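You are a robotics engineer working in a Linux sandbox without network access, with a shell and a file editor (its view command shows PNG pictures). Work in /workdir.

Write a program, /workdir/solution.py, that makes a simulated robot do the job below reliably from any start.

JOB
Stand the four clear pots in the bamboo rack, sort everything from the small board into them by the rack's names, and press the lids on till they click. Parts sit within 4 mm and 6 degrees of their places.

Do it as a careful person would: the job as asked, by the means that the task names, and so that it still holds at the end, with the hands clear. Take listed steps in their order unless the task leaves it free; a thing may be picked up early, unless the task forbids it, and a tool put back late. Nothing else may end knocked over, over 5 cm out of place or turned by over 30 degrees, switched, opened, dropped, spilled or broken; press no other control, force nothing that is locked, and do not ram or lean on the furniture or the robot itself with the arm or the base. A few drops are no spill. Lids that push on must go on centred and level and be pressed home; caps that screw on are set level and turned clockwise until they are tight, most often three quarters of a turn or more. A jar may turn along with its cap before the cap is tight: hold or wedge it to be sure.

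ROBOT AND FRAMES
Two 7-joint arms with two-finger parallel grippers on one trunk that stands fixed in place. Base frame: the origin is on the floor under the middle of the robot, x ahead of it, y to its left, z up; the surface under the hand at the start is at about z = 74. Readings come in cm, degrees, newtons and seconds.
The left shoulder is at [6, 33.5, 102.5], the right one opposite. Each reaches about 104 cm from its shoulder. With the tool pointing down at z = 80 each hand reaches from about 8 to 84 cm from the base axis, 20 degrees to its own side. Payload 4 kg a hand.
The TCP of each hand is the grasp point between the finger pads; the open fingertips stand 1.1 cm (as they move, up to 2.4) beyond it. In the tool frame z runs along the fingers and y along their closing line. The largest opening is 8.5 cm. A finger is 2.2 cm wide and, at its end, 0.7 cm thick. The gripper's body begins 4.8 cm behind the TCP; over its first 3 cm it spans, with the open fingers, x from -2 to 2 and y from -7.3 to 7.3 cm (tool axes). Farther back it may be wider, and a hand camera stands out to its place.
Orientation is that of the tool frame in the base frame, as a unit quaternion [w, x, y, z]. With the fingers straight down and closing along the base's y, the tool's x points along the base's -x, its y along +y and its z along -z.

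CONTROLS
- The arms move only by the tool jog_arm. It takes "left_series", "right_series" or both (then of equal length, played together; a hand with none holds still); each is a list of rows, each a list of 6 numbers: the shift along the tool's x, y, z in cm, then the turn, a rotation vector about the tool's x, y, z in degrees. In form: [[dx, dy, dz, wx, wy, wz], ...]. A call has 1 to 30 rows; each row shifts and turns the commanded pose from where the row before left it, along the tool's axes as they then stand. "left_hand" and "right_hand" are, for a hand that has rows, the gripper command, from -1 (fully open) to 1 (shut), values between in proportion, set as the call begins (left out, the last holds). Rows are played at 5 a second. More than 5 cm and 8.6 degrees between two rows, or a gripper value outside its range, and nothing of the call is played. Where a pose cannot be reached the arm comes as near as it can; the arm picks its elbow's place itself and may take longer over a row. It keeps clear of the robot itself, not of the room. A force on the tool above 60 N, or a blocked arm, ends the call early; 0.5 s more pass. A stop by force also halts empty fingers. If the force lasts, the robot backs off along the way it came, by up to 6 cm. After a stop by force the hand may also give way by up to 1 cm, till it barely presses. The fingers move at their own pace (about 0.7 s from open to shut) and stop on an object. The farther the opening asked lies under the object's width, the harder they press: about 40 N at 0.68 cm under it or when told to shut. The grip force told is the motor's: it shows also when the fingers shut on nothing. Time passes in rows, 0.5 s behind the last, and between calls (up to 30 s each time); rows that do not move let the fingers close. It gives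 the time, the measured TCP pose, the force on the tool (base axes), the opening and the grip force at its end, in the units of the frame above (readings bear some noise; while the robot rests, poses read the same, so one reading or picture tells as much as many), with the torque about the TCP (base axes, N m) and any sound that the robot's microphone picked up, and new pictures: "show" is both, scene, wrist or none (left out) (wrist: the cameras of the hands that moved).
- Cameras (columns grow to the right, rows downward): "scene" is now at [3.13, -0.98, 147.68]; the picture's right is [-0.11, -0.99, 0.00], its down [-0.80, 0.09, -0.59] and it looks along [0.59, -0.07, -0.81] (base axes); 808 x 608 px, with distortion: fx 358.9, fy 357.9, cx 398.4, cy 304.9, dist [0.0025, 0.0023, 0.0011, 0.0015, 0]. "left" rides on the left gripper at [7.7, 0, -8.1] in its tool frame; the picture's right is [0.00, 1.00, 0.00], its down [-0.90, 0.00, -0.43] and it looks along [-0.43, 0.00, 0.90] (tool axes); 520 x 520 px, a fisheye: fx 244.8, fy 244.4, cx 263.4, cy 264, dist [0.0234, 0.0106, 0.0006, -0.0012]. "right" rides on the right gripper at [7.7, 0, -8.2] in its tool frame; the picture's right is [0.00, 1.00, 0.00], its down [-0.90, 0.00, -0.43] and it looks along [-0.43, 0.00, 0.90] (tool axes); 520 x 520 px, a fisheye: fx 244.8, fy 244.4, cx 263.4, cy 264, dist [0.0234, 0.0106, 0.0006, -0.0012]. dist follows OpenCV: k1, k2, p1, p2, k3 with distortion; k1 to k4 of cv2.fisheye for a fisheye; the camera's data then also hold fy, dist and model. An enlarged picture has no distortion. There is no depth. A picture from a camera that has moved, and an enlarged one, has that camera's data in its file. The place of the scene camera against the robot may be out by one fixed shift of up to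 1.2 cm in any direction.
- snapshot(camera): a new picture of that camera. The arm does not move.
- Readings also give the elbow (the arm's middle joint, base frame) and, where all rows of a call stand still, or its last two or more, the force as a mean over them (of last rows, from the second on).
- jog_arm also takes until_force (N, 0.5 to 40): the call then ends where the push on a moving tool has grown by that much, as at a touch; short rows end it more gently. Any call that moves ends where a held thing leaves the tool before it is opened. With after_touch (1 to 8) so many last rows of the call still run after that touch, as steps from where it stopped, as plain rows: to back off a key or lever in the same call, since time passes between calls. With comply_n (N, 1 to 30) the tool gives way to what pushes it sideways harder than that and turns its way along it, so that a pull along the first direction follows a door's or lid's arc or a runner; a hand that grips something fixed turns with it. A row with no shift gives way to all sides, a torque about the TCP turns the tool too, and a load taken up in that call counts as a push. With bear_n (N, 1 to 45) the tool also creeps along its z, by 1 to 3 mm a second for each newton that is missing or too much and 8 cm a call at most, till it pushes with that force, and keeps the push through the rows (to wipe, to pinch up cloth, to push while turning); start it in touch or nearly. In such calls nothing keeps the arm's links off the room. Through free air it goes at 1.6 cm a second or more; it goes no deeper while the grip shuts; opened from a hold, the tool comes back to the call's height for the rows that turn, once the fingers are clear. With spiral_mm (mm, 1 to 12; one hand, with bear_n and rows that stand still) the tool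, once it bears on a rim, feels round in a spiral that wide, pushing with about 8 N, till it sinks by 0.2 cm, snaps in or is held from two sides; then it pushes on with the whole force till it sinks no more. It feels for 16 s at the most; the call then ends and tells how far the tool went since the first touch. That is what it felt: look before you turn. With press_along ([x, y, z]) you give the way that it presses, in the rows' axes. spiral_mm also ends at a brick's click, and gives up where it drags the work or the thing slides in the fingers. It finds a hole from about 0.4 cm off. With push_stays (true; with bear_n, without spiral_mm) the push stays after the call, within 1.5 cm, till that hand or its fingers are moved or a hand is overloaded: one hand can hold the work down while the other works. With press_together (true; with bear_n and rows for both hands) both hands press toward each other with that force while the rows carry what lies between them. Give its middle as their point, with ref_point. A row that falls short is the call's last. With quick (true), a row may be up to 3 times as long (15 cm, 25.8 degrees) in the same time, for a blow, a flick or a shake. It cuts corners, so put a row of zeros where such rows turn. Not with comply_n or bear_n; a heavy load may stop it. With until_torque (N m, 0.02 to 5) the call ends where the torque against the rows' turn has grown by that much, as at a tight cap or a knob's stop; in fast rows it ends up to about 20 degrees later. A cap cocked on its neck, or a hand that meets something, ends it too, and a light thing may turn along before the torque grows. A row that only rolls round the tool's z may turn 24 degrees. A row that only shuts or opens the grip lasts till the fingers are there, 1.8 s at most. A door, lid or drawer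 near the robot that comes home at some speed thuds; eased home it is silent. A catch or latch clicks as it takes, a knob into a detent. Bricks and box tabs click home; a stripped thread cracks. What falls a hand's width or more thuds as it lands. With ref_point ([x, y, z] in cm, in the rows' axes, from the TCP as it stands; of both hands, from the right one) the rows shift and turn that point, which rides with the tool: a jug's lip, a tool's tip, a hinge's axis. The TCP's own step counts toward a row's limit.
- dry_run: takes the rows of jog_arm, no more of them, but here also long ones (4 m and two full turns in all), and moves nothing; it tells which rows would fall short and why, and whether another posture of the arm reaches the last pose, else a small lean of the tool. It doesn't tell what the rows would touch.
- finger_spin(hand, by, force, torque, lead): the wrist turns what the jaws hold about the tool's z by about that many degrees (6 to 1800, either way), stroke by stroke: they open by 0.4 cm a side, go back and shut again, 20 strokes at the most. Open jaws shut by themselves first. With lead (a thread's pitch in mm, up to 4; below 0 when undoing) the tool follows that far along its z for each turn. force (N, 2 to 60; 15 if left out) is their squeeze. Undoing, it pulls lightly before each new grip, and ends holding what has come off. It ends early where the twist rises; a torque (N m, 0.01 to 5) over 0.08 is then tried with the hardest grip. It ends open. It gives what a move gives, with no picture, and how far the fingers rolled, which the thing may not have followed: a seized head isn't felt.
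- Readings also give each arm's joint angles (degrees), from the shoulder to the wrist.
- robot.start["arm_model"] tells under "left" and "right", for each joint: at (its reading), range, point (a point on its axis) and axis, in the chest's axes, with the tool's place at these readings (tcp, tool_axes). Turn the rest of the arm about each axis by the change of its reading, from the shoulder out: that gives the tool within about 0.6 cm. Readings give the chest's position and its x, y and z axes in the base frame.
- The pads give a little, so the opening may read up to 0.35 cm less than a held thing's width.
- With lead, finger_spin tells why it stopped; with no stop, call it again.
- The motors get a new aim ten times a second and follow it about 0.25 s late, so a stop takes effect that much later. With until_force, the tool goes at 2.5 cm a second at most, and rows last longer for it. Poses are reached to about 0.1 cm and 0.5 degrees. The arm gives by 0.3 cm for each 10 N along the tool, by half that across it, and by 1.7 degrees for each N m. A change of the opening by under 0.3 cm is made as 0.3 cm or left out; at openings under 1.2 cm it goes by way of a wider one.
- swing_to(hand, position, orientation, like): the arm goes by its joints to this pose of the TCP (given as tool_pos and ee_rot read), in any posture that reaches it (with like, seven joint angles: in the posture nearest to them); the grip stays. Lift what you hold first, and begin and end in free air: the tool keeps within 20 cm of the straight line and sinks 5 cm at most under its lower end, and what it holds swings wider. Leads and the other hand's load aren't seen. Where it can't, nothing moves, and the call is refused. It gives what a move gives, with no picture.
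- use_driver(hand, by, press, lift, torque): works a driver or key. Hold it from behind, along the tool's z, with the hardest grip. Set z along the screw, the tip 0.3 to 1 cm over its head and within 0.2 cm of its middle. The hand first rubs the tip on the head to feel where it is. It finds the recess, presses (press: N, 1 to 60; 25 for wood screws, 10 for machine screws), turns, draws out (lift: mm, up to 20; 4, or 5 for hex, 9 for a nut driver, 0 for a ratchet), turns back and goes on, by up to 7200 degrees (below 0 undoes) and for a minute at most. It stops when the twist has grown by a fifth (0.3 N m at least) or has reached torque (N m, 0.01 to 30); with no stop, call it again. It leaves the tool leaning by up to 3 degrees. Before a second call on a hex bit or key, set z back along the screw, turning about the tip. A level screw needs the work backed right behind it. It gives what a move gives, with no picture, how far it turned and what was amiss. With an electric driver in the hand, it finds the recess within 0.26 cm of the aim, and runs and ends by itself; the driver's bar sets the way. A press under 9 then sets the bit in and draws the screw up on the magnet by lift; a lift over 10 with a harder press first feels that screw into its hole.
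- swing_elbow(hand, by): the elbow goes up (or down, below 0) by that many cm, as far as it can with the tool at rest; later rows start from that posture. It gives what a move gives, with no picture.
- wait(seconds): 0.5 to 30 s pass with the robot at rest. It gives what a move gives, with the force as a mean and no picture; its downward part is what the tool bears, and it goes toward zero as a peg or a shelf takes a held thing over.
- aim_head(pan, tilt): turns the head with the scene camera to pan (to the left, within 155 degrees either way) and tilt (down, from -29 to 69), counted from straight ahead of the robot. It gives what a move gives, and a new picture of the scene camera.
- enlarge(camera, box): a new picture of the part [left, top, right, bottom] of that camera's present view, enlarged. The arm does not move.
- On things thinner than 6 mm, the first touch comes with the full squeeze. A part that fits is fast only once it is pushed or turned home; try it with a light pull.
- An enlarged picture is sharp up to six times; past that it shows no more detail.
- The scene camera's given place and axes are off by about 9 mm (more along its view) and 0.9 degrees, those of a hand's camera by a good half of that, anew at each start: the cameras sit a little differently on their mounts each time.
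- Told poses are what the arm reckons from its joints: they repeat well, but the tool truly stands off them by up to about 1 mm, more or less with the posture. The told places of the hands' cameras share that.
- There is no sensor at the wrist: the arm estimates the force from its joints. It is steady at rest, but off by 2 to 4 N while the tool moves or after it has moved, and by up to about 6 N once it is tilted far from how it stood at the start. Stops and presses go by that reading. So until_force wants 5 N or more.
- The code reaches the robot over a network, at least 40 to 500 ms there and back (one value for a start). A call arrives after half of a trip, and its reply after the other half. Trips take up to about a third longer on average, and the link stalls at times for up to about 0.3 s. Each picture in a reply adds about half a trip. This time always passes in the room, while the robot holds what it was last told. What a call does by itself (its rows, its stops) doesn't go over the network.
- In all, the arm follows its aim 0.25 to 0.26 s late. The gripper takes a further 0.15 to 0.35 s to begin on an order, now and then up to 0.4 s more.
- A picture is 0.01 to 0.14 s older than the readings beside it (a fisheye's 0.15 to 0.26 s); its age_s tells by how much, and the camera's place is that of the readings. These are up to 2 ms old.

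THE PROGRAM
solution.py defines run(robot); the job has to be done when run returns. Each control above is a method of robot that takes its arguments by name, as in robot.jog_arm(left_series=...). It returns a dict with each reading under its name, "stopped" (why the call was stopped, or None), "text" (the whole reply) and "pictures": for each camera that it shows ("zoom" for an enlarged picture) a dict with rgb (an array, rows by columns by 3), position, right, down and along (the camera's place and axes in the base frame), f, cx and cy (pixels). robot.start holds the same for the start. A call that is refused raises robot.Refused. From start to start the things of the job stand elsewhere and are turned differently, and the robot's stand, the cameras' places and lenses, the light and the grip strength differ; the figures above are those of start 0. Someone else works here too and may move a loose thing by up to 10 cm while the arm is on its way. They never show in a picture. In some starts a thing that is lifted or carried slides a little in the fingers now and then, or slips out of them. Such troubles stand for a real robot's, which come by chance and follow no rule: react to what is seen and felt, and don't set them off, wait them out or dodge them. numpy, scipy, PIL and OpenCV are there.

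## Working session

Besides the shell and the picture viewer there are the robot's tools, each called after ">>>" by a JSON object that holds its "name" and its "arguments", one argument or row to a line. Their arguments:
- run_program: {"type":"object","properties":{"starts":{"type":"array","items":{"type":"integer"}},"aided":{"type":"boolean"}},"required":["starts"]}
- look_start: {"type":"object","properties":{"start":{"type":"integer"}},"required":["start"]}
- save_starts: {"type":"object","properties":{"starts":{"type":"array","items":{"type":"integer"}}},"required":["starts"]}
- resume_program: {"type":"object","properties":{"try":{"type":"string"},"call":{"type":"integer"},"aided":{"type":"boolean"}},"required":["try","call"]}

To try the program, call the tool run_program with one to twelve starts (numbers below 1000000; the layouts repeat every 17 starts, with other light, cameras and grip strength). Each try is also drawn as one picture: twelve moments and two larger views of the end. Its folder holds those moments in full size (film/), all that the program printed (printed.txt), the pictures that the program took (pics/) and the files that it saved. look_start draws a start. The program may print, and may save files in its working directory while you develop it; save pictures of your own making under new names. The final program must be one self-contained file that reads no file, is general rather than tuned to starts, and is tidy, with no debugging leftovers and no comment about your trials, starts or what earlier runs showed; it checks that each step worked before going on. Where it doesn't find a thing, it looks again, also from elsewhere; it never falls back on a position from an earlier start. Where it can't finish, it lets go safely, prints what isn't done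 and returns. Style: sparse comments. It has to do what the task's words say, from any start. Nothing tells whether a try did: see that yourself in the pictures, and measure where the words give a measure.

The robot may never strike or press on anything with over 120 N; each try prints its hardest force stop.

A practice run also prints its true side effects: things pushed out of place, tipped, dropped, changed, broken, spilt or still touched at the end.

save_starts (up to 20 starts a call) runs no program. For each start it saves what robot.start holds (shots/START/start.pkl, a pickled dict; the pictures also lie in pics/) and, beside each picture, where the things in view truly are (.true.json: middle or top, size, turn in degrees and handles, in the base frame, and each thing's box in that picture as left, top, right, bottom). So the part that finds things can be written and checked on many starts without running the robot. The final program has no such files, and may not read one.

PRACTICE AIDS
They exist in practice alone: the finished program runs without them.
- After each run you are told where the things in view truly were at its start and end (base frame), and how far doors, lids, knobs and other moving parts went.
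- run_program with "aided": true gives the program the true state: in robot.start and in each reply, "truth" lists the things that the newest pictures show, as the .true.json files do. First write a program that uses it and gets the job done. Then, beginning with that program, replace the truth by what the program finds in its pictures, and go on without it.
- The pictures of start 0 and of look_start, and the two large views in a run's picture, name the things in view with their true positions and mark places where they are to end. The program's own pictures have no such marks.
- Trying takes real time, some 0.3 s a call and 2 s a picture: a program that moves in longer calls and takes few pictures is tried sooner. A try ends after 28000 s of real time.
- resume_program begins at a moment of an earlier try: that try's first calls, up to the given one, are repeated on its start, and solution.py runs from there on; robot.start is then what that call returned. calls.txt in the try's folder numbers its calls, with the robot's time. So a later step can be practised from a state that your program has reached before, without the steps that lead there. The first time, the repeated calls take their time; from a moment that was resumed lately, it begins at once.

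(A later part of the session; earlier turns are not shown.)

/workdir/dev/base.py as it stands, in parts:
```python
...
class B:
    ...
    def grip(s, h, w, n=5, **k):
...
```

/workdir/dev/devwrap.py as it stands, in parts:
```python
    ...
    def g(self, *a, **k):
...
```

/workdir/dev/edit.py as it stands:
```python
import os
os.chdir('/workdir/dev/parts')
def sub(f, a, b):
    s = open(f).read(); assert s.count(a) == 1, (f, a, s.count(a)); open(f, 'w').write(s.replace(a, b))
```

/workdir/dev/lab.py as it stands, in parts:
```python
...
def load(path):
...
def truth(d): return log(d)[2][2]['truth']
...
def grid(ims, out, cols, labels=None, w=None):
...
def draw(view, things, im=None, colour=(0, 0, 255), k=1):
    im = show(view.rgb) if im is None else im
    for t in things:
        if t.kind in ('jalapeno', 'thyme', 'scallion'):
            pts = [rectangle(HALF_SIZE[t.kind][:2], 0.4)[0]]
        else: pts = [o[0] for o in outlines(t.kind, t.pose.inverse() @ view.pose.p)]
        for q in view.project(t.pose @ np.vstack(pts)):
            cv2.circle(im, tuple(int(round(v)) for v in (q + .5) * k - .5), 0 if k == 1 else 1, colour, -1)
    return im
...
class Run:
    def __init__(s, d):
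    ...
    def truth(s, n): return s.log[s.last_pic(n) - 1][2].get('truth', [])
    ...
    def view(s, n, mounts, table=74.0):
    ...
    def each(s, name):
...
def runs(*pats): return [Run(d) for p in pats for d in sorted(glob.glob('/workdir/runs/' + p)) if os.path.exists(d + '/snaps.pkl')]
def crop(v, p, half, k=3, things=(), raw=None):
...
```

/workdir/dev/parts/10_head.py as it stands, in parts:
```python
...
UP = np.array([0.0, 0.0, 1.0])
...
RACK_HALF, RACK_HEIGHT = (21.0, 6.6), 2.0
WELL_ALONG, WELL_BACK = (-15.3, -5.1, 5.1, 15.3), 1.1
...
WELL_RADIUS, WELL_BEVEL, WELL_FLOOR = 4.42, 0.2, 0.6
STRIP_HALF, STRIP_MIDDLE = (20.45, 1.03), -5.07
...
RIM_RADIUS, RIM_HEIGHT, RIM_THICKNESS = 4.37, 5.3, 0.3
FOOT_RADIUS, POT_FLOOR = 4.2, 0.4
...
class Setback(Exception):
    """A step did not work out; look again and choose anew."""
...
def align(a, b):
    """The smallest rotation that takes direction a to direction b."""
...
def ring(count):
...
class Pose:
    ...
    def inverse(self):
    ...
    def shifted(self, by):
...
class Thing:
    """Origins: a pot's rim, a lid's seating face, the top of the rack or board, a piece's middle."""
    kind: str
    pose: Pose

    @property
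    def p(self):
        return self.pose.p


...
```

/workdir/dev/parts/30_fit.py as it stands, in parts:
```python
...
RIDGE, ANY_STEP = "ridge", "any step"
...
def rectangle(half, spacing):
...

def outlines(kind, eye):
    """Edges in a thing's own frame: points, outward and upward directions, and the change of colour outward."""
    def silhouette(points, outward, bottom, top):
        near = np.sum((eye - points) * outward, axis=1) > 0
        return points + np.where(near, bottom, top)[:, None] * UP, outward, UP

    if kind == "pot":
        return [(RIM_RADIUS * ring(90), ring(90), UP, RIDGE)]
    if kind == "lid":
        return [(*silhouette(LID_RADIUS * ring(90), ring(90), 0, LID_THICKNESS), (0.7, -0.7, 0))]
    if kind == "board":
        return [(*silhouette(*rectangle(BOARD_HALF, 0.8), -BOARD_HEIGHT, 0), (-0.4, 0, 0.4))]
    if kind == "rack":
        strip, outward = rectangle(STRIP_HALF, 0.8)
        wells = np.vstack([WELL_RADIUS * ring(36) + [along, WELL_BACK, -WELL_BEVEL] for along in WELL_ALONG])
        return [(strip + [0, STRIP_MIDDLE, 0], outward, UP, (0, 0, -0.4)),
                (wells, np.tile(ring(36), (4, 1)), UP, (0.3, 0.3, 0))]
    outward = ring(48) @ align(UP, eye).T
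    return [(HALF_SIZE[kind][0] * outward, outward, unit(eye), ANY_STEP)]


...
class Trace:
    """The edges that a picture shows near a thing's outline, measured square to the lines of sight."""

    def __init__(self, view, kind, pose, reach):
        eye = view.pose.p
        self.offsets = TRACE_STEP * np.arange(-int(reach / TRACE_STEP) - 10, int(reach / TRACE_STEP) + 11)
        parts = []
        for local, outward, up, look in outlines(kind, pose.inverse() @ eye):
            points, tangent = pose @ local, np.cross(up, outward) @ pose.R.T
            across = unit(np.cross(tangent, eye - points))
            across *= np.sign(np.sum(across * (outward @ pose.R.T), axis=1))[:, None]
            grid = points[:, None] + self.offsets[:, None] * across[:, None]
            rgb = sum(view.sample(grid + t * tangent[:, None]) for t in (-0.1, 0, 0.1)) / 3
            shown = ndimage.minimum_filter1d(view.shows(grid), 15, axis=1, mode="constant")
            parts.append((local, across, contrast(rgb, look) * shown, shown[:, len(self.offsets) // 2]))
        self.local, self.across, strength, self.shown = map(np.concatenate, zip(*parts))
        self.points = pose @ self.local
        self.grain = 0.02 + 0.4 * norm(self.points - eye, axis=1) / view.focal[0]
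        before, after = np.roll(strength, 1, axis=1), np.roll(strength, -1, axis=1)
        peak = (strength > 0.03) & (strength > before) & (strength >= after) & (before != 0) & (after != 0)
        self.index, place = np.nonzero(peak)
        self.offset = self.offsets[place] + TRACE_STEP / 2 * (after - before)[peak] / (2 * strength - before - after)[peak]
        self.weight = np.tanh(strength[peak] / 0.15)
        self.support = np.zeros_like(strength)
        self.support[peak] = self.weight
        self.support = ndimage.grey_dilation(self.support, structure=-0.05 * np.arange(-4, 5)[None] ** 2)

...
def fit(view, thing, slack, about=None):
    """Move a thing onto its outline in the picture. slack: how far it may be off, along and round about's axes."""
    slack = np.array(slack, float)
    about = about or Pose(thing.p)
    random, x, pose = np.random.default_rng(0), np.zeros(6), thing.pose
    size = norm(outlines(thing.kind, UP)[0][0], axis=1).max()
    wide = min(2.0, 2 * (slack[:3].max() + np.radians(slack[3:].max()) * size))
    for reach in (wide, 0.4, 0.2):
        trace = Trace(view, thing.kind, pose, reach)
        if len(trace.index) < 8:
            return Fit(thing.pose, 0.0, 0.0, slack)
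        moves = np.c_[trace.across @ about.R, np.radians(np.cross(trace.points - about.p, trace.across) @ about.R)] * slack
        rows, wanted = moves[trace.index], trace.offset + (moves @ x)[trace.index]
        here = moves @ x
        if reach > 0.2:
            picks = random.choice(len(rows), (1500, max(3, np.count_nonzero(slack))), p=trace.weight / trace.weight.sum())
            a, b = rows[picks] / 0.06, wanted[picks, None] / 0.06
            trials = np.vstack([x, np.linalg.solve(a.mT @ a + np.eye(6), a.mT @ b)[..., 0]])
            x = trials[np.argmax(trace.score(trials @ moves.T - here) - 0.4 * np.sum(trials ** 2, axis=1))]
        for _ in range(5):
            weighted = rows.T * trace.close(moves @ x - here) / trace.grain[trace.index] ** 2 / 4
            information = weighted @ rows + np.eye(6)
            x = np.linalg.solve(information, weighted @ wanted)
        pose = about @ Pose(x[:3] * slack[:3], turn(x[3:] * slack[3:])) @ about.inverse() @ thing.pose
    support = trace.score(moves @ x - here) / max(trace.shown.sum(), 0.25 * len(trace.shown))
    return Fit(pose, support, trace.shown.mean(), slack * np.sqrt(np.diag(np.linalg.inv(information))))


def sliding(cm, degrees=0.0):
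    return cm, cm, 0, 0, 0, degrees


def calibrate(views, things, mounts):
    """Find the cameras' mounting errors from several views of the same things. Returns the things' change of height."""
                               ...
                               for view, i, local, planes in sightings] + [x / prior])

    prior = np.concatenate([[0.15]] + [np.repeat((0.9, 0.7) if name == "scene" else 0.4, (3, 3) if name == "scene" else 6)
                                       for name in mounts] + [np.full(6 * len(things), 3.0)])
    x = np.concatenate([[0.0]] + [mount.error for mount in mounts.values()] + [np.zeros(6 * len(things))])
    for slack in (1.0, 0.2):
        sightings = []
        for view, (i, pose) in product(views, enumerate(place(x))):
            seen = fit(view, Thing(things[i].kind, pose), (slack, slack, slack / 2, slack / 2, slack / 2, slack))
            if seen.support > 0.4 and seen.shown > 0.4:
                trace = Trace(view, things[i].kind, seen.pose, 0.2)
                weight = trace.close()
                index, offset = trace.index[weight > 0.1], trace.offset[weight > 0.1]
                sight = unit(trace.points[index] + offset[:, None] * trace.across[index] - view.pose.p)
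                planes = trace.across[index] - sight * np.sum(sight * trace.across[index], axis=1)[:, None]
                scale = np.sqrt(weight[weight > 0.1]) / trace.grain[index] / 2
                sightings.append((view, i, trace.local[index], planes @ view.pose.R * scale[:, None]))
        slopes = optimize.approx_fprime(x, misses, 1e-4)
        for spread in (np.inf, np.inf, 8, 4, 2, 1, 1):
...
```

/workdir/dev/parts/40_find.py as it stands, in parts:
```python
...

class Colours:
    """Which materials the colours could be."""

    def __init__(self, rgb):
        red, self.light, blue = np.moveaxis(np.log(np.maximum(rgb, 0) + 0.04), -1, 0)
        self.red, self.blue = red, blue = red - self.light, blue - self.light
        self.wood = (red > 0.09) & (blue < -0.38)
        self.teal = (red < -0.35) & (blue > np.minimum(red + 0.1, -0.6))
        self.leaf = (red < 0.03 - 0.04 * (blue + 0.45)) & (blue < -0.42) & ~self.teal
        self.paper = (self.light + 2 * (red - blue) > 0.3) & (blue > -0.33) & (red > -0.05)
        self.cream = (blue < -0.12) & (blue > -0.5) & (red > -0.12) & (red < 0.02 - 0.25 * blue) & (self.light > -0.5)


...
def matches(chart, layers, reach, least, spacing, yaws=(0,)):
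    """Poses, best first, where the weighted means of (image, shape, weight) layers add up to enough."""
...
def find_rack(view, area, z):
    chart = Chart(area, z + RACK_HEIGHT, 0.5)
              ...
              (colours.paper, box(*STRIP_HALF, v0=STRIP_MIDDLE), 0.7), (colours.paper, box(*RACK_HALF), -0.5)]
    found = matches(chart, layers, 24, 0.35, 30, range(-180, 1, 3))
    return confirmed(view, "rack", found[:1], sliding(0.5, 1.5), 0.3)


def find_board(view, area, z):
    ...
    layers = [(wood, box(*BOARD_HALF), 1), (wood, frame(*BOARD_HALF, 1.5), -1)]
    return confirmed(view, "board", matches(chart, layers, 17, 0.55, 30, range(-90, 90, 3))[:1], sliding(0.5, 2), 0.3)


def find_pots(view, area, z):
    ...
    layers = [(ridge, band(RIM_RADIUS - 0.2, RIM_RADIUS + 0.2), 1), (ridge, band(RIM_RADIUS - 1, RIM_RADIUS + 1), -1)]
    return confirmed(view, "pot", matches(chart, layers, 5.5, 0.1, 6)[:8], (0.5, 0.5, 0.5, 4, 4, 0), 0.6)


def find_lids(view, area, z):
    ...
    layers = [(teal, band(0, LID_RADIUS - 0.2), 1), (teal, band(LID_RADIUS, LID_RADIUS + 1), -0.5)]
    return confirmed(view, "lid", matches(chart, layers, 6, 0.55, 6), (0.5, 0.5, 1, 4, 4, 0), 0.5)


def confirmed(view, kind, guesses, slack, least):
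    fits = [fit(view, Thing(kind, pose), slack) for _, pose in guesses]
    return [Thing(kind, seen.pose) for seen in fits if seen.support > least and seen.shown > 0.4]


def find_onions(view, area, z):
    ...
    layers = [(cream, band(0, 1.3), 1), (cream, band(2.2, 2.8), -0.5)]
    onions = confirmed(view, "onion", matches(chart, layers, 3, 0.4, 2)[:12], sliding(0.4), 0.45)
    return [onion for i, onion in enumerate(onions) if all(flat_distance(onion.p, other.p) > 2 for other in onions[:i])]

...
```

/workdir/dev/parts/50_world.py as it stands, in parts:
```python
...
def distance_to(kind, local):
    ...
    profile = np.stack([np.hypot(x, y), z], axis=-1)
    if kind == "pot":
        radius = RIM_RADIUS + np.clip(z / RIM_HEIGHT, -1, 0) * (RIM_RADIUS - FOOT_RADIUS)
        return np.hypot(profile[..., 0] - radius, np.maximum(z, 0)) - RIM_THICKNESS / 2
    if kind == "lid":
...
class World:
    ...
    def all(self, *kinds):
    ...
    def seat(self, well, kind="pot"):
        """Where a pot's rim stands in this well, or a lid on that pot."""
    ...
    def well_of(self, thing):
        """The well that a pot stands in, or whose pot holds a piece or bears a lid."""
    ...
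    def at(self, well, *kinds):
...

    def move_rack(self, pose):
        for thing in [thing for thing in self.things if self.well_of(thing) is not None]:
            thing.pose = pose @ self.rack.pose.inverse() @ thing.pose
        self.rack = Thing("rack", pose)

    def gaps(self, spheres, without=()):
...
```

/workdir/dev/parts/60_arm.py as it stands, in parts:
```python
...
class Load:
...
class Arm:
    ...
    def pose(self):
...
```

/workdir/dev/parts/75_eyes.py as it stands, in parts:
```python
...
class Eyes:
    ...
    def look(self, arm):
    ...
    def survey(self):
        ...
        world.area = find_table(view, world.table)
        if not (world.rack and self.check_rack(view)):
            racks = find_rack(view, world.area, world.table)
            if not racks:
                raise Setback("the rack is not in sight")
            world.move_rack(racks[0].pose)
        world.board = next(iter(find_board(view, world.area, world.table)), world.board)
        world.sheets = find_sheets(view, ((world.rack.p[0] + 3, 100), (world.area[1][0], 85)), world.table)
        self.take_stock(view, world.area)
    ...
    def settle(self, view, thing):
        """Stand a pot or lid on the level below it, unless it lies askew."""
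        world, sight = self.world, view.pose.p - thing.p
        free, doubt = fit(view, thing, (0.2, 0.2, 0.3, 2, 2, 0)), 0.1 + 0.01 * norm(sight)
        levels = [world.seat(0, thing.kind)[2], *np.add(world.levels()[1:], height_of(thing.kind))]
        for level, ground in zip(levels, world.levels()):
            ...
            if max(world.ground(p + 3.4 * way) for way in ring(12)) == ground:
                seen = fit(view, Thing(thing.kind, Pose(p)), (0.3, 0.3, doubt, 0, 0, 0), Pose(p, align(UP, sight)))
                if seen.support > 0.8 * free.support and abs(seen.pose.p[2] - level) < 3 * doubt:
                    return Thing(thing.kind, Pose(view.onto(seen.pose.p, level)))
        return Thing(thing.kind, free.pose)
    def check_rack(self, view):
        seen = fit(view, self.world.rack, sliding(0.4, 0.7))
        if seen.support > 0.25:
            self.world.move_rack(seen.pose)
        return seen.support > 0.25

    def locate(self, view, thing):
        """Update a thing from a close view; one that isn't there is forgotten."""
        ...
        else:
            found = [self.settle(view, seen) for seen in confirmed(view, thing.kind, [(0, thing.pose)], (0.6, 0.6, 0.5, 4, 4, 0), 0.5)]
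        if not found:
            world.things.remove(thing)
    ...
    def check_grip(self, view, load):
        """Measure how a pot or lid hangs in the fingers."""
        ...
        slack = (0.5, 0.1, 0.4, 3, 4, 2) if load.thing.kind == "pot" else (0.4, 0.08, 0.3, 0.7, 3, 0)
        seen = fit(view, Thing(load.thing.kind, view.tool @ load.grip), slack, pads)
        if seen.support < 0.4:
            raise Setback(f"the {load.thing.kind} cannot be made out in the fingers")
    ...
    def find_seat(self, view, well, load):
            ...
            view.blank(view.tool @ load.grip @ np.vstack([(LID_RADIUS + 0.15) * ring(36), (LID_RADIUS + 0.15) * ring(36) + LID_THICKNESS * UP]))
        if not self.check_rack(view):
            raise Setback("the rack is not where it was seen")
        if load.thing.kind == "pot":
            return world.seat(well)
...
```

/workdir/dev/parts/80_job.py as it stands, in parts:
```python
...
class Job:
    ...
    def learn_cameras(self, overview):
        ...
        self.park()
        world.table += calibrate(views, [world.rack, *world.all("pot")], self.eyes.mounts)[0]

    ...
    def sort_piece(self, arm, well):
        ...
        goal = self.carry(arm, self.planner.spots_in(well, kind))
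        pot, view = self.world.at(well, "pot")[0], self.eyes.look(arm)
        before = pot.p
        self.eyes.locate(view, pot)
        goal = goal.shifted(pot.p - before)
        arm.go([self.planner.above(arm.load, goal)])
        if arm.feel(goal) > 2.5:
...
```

```bash
cd /workdir/dev && python - <<'EOF'
from edit import *
sub('10_head.py', '''    """Origins: a pot's rim, a lid's seating face, the top of the rack or board, a piece's middle."""
    kind: str
    pose: Pose
''', '''    """Origins: a pot's rim, a lid's seating face, the top of the rack or board, a piece's middle."""
    kind: str
    pose: Pose
    parts: tuple = ()
''')
sub('30_fit.py', "def outlines(kind, eye):", "def outlines(thing, eye):")
sub('30_fit.py', '''    if kind == "pot":
        return [(RIM_RADIUS * ring(90), ring(90), UP, RIDGE)]
''', '''    kind = thing.kind
    if thing.parts:
        return outlines(Thing(kind, thing.pose), eye) + [(points + part.p, *rest) for part in thing.parts
                                                        for points, *rest in outlines(part, eye - part.p)]
    if kind == "pot":
        return [(RIM_RADIUS * ring(90), ring(90), UP, RIDGE)]
    if kind == "foot":
        return [(FOOT_RADIUS * ring(90), ring(90), UP, (1.0, 0, -1.4))]
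    if kind == "well":
        return [(WELL_RADIUS * ring(48), ring(48), UP, (0.3, 0.3, 0))]
''')
sub('30_fit.py', '''        wells = np.vstack([WELL_RADIUS * ring(36) + [along, WELL_BACK, -WELL_BEVEL] for along in WELL_ALONG])
        return [(strip + [0, STRIP_MIDDLE, 0], outward, UP, (0, 0, -0.4)),
                (wells, np.tile(ring(36), (4, 1)), UP, (0.3, 0.3, 0))]
''', '''        return [(strip + [0, STRIP_MIDDLE, 0], outward, UP, (0, 0, -0.4)),
                (*silhouette(*rectangle(RACK_HALF, 1.2), -RACK_HEIGHT, 0), (-0.4, 0, 0.4))]
''')
sub('30_fit.py', "def __init__(self, view, kind, pose, reach):\n        eye = view.pose.p", "def __init__(self, view, thing, reach):\n        eye, pose = view.pose.p, thing.pose")
sub('30_fit.py', "in outlines(kind, pose.inverse() @ eye):", "in outlines(thing, pose.inverse() @ eye):")
sub('30_fit.py', "size = norm(outlines(thing.kind, UP)[0][0], axis=1).max()", "size = norm(outlines(thing, UP)[0][0], axis=1).max()")
sub('30_fit.py', "trace = Trace(view, thing.kind, pose, reach)", "trace = Trace(view, replace(thing, pose=pose), reach)")
sub('30_fit.py', "seen = fit(view, Thing(things[i].kind, pose), (", "seen = fit(view, replace(things[i], pose=pose), (")
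sub('30_fit.py', "Trace(view, things[i].kind, seen.pose, 0.2)", "Trace(view, replace(things[i], pose=seen.pose), 0.2)")
sub('30_fit.py', '''def sliding(cm, degrees=0.0):''', '''def fit_freely(view, thing, across, depth, tilt):
    """Fit with slack across the line of sight, and along it as a share of the distance."""
    sight = view.pose.p - thing.p
    return fit(view, thing, (across, across, depth * norm(sight), tilt, tilt, tilt), Pose(thing.p, align(UP, sight)))


def sliding(cm, degrees=0.0):''')
sub('30_fit.py', "wide = min(2.0, 2 * (slack[:3].max() +", "wide = min(2.0, 2 * (slack[:2].max() + slack[2] / 4 +")
sub('40_find.py', '''    found = matches(chart, layers, 24, 0.35, 30, range(-180, 1, 3))
    return confirmed(view, "rack", found[:1], sliding(0.5, 1.5), 0.3)
''', '''    return [pose for _, pose in matches(chart, layers, 24, 0.35, 30, range(-180, 1, 3))]
''')
sub('40_find.py', '''    return confirmed(view, "board", matches(chart, layers, 17, 0.55, 30, range(-90, 90, 3))[:1], sliding(0.5, 2), 0.3)
''', '''    fits = [fit(view, Thing("board", pose), sliding(0.5, 2)) for _, pose in matches(chart, layers, 17, 0.55, 30, range(-90, 90, 3))]
    return next((Thing("board", seen.pose) for seen in fits if seen.support > 0.3), None)
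''')
sub('40_find.py', '''matches(chart, layers, 5.5, 0.1, 6)[:8], (0.5, 0.5, 0.5, 4, 4, 0), 0.6)''', '''matches(chart, layers, 5.5, 0.1, 6)[:8])''')
sub('40_find.py', '''matches(chart, layers, 6, 0.55, 6), (0.5, 0.5, 1, 4, 4, 0), 0.5)''', '''matches(chart, layers, 6, 0.55, 6))''')
sub('40_find.py', '''def confirmed(view, kind, guesses, slack, least):
    fits = [fit(view, Thing(kind, pose), slack) for _, pose in guesses]
    return [Thing(kind, seen.pose) for seen in fits if seen.support > least and seen.shown > 0.4]
''', '''def confirmed(view, kind, guesses):
    """The guesses whose outline shows, moved onto it."""
    fits = [fit_freely(view, Thing(kind, pose), 0.5, 0.03, 0 if kind == "onion" else 3) for _, pose in guesses]
    return [Thing(kind, seen.pose) for seen in fits if seen.support > SURE[kind] and seen.shown > 0.35]
''')
sub('40_find.py', "matches(chart, layers, 3, 0.4, 2)[:12], sliding(0.4), 0.45)", "matches(chart, layers, 3, 0.4, 2)[:12])")
sub('40_find.py', "class Colours:", 'SURE = {"pot": 0.55, "lid": 0.5, "onion": 0.45, "rack": 0.4}\n\n\nclass Colours:')
sub('50_world.py', '''    def move_rack(self, pose):
        for thing in [thing for thing in self.things if self.well_of(thing) is not None]:
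            thing.pose = pose @ self.rack.pose.inverse() @ thing.pose
        self.rack = Thing("rack", pose)
''', '''    def filled_rack(self):
        """The rack with what shows uppermost at each well."""
        parts = []
        for well, along in enumerate(WELL_ALONG):
            top = self.at(well, "lid") or self.at(well, "pot")
            parts.append(Thing(top[0].kind, Pose(self.rack.pose.inverse() @ top[0].p)) if top
                         else Thing("well", Pose(np.array([along, WELL_BACK, -WELL_BEVEL]))))
        return replace(self.rack, parts=tuple(parts))

    def move_rack(self, pose):
        for thing in [thing for thing in self.things if self.well_of(thing) is not None]:
            thing.pose = pose @ self.rack.pose.inverse() @ thing.pose
        self.rack = Thing("rack", pose)
''')
sub('75_eyes.py', '''        if not (world.rack and self.check_rack(view)):
            racks = find_rack(view, world.area, world.table)
            if not racks:
                raise Setback("the rack is not in sight")
            world.move_rack(racks[0].pose)
        world.board = next(iter(find_board(view, world.area, world.table)), world.board)
''', '''        for pose in find_rack(view, world.area, world.table)[:1]:
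            world.move_rack(pose)
        if not world.rack:
            raise Setback("the rack is not in sight")
        world.move_rack(fit(view, world.filled_rack(), sliding(0.6, 1.5)).pose)
        world.board = find_board(view, world.area, world.table) or world.board
''')
sub('75_eyes.py', '''        world, sight = self.world, view.pose.p - thing.p
        free, doubt = fit(view, thing, (0.2, 0.2, 0.3, 2, 2, 0)), 0.1 + 0.01 * norm(sight)
''', '''        world, free = self.world, fit_freely(view, thing, 0.2, 0.02, 2)
''')
sub('75_eyes.py', '''                seen = fit(view, Thing(thing.kind, Pose(p)), (0.3, 0.3, doubt, 0, 0, 0), Pose(p, align(UP, sight)))
                if seen.support > 0.8 * free.support and abs(seen.pose.p[2] - level) < 3 * doubt:
''', '''                seen = fit_freely(view, Thing(thing.kind, Pose(p)), 0.3, 0.015, 0)
                if seen.support > 0.8 * free.support and norm(seen.pose.p - p) < 0.4 + 0.04 * norm(view.pose.p - p):
''')
sub('75_eyes.py', '''        seen = fit(view, self.world.rack, sliding(0.4, 0.7))
        if seen.support > 0.25:
            self.world.move_rack(seen.pose)
        return seen.support > 0.25
''', '''        seen = fit(view, self.world.filled_rack(), sliding(0.3, 0.6))
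        if seen.support < SURE["rack"]:
            raise Setback("the rack is not where it was seen")
        self.world.move_rack(seen.pose)
''')
sub('75_eyes.py', '''            found = [self.settle(view, seen) for seen in confirmed(view, thing.kind, [(0, thing.pose)], (0.6, 0.6, 0.5, 4, 4, 0), 0.5)]
''', '''            found = [self.settle(view, seen) for seen in confirmed(view, thing.kind, [(0, thing.pose)])]
''')
sub('75_eyes.py', '''        seen = fit(view, Thing(load.thing.kind, view.tool @ load.grip), slack, pads)
''', '''        parts = (Thing("foot", Pose(-RIM_HEIGHT * UP)),) if load.thing.kind == "pot" else ()
        seen = fit(view, Thing(load.thing.kind, view.tool @ load.grip, parts), slack, pads)
''')
sub('75_eyes.py', '''        if not self.check_rack(view):
            raise Setback("the rack is not where it was seen")
        if load''', '''        self.check_rack(view)
        if load''')
sub('80_job.py', "world.table += calibrate(views, [world.rack, *world.all(\"pot\")], self.eyes.mounts)[0]", "world.table += calibrate(views, [world.filled_rack(), *world.all(\"pot\")], self.eyes.mounts)[0]")
sub('80_job.py', '''        pot, view = self.world.at(well, "pot")[0], self.eyes.look(arm)
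        before = pot.p
        self.eyes.locate(view, pot)
        goal = goal.shifted(pot.p - before)
''', '''        before = self.world.seat(well)
        self.eyes.check_rack(self.eyes.look(arm))
        goal = goal.shifted(self.world.seat(well) - before)
''')
s=open('../lab.py').read().replace("outlines(t.kind, t.pose.inverse()", "outlines(t, t.pose.inverse()"); open('../lab.py','w').write(s)
EOF
cat > t13.py <<'EOF'
from lab import *
# unwrap the foot of held pots
ims=[];L=[];P=[]
for r in runs('015*'):
    seq=list(r.each('find_seat'))
    for n,w,e,a in seq[:12:3]:
        if a[1][0]!='pot': continue
        v=r.view(n,e.mounts,w.table); pose=v.tool@Pose(a[1][1],a[1][2])
        ld=Load(Thing('pot',pose),Pose(a[1][1],a[1][2]),.5); e.check_grip(v,ld); pose=v.tool@ld.grip
        t=Thing('pot',pose,(Thing('foot',Pose(-RIM_HEIGHT*UP)),))
        ims.append(crop(v,t.p-2*UP,115,2,[([t],(0,0,255))])); 
        u=min((x for x in r.truth(n) if x['name']=='prep pot'),key=lambda x:norm(np.array(x['centre'])-pose.p))
        L.append(f"{r.name} {n} tilt {pose.tilt:.1f}/{u['tilt']} {(pose@(-2.6*UP)-u['centre']).round(2)}")
grid(ims[:12],'m0.png',4,L)
EOF
python t13.py
```

```text
(no output)
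```

View /workdir/dev/m0.png

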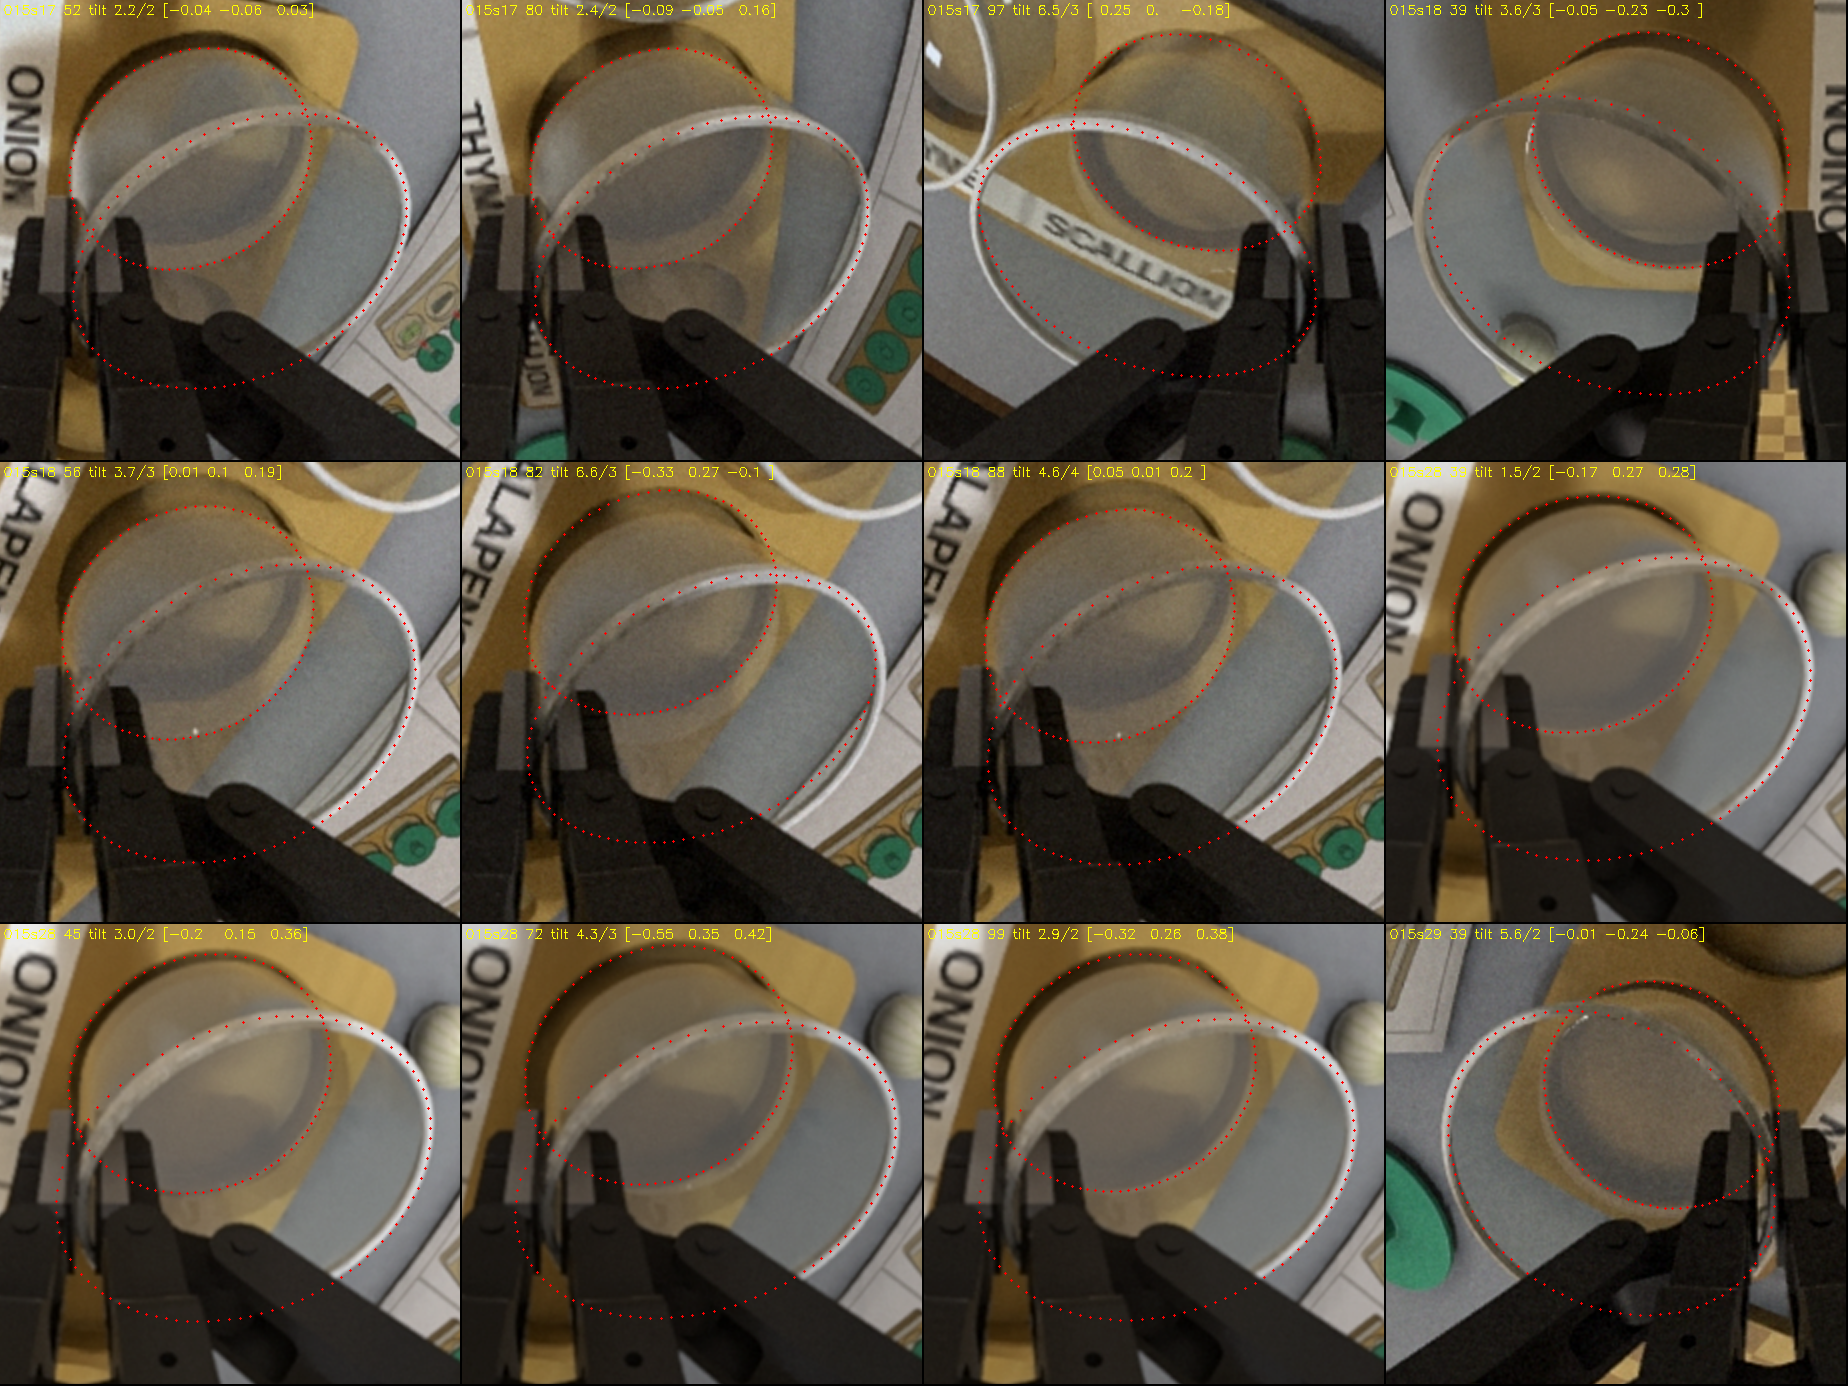

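```bash
cd /workdir/dev && python - <<'EOF'
from edit import *
sub('30_fit.py', "(1.0, 0, -1.4))]", "(-0.2, 0, -1.6))]")
EOF
cat > t14.py <<'EOF'
from lab import *
ims=[];L=[]
for r in runs(*sys.argv[1:]):
    last=-9
    for n,w,e,a in r.each('check_grip'):
        first=n-last>2; last=n
        if a[0][0]!='pot' or not first: continue
        v=r.view(n,e.mounts,w.table); g=Pose(a[0][1],a[0][2]); pose=v.tool@g
        u=min((x for x in r.truth(n) if x['name']=='prep pot'),key=lambda x:norm(np.array(x['centre'])-pose.p))
        ld=Load(Thing('pot',pose),g,.5)
        try: e.check_grip(v,ld)
        except Setback: print('LOST')
        pose=v.tool@ld.grip; s=np.array([1,np.sign(g.p[1]),1]); inv=v.tool.inverse()
        print(r.name,n,'w',v.width,'nominal',g@(-2.6*UP)*s,'true',inv@u['centre']*s,u['tilt'],'est',ld.grip@(-2.6*UP)*s,f'{pose.tilt:.1f}',np.degrees(v.tool.R.T@(pose.axis-UP))[:2]*s[:2])
        t=Thing('pot',pose,(Thing('foot',Pose(-RIM_HEIGHT*UP)),)); ims.append(crop(v,t.p-2*UP,115,2,[([t],(0,0,255))])); L.append(f'{r.name} {n}')
grid(ims[:20],'m0.png',5,L,w=380)
EOF
python t14.py 015_start17 015_start18 015_start29
```

```text
015s17 52 w 0.44 nominal [-0.1   4.11  2.63] true [0.04 4.07 2.55] 2 est [0.02 4.02 2.52] 1.8 [1.06 1.39]
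015s17 67 w 0.44 nominal [-0.03  4.07  2.58] true [0.1  4.14 2.51] 2 est [0.07 3.97 2.52] 2.5 [2.01 1.53]
015s17 80 w 0.51 nominal [-0.01  4.09  2.62] true [0.02 4.09 2.63] 2 est [-0.01  4.01  2.49] 1.9 [0.71 1.79]
015s17 97 w 0.51 nominal [-0.02  4.16  2.54] true [0.14 4.18 2.52] 3 est [-0.02  4.18  2.43] 3.0 [1.12 2.82]
015s18 39 w 0.47 nominal [-0.13  4.12  2.63] true [0.09 4.05 2.79] 3 est [0.13 4.12 2.69] 1.9 [1.76 0.63]
015s18 54 w 0.51 nominal [0.04 4.12 2.59] true [0.08 4.16 2.68] 2 est [0.07 4.12 2.44] 2.1 [0.52 2.06]
015s18 82 w 0.44 nominal [0.02 4.15 2.61] true [-0.01  4.15  2.71] 3 est [-0.02  4.1   2.45] 2.5 [0.82 2.33]
015s18 110 w 0.51 nominal [0.1  4.07 2.61] true [-0.09  4.09  2.71] 3 est [-0.05  4.17  2.47] 2.7 [0.76 2.59]
015s18 138 w 0.47 nominal [0.04 4.2  2.65] true [0.03 4.12 2.74] 3 est [0.09 4.14 2.51] 2.4 [0.56 2.31]
015s18 157 w 0.47 nominal [0.1  4.03 2.58] true [0.04 4.08 3.33] 3 est [0.11 4.15 3.06] 2.4 [1.31 1.99]
015s18 171 w 0.51 nominal [0.01 4.05 2.54] true [0.01 4.1  2.68] 2 est [0.08 4.15 2.42] 1.6 [0.79 1.43]
015s29 39 w 0.52 nominal [-0.45  4.12  2.58] true [-0.31  4.07  2.39] 2 est [-0.25  4.05  2.38] 2.0 [-0.97  1.78]
015s29 55 w 0.55 nominal [-0.58  4.22  2.31] true [-0.21  4.11  2.27] 2 est [-0.21  4.13  2.27] 1.3 [-0.51  1.2 ]
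015s29 71 w 0.55 nominal [-0.61  4.14  2.45] true [-0.17  4.03  2.45] 3 est [-0.3   4.14  2.56] 2.3 [-0.13  2.3 ]
015s29 86 w 0.49 nominal [0.02 4.01 2.6 ] true [0.12 4.11 2.47] 3 est [0.06 4.09 2.45] 2.4 [1.39 1.91]
```

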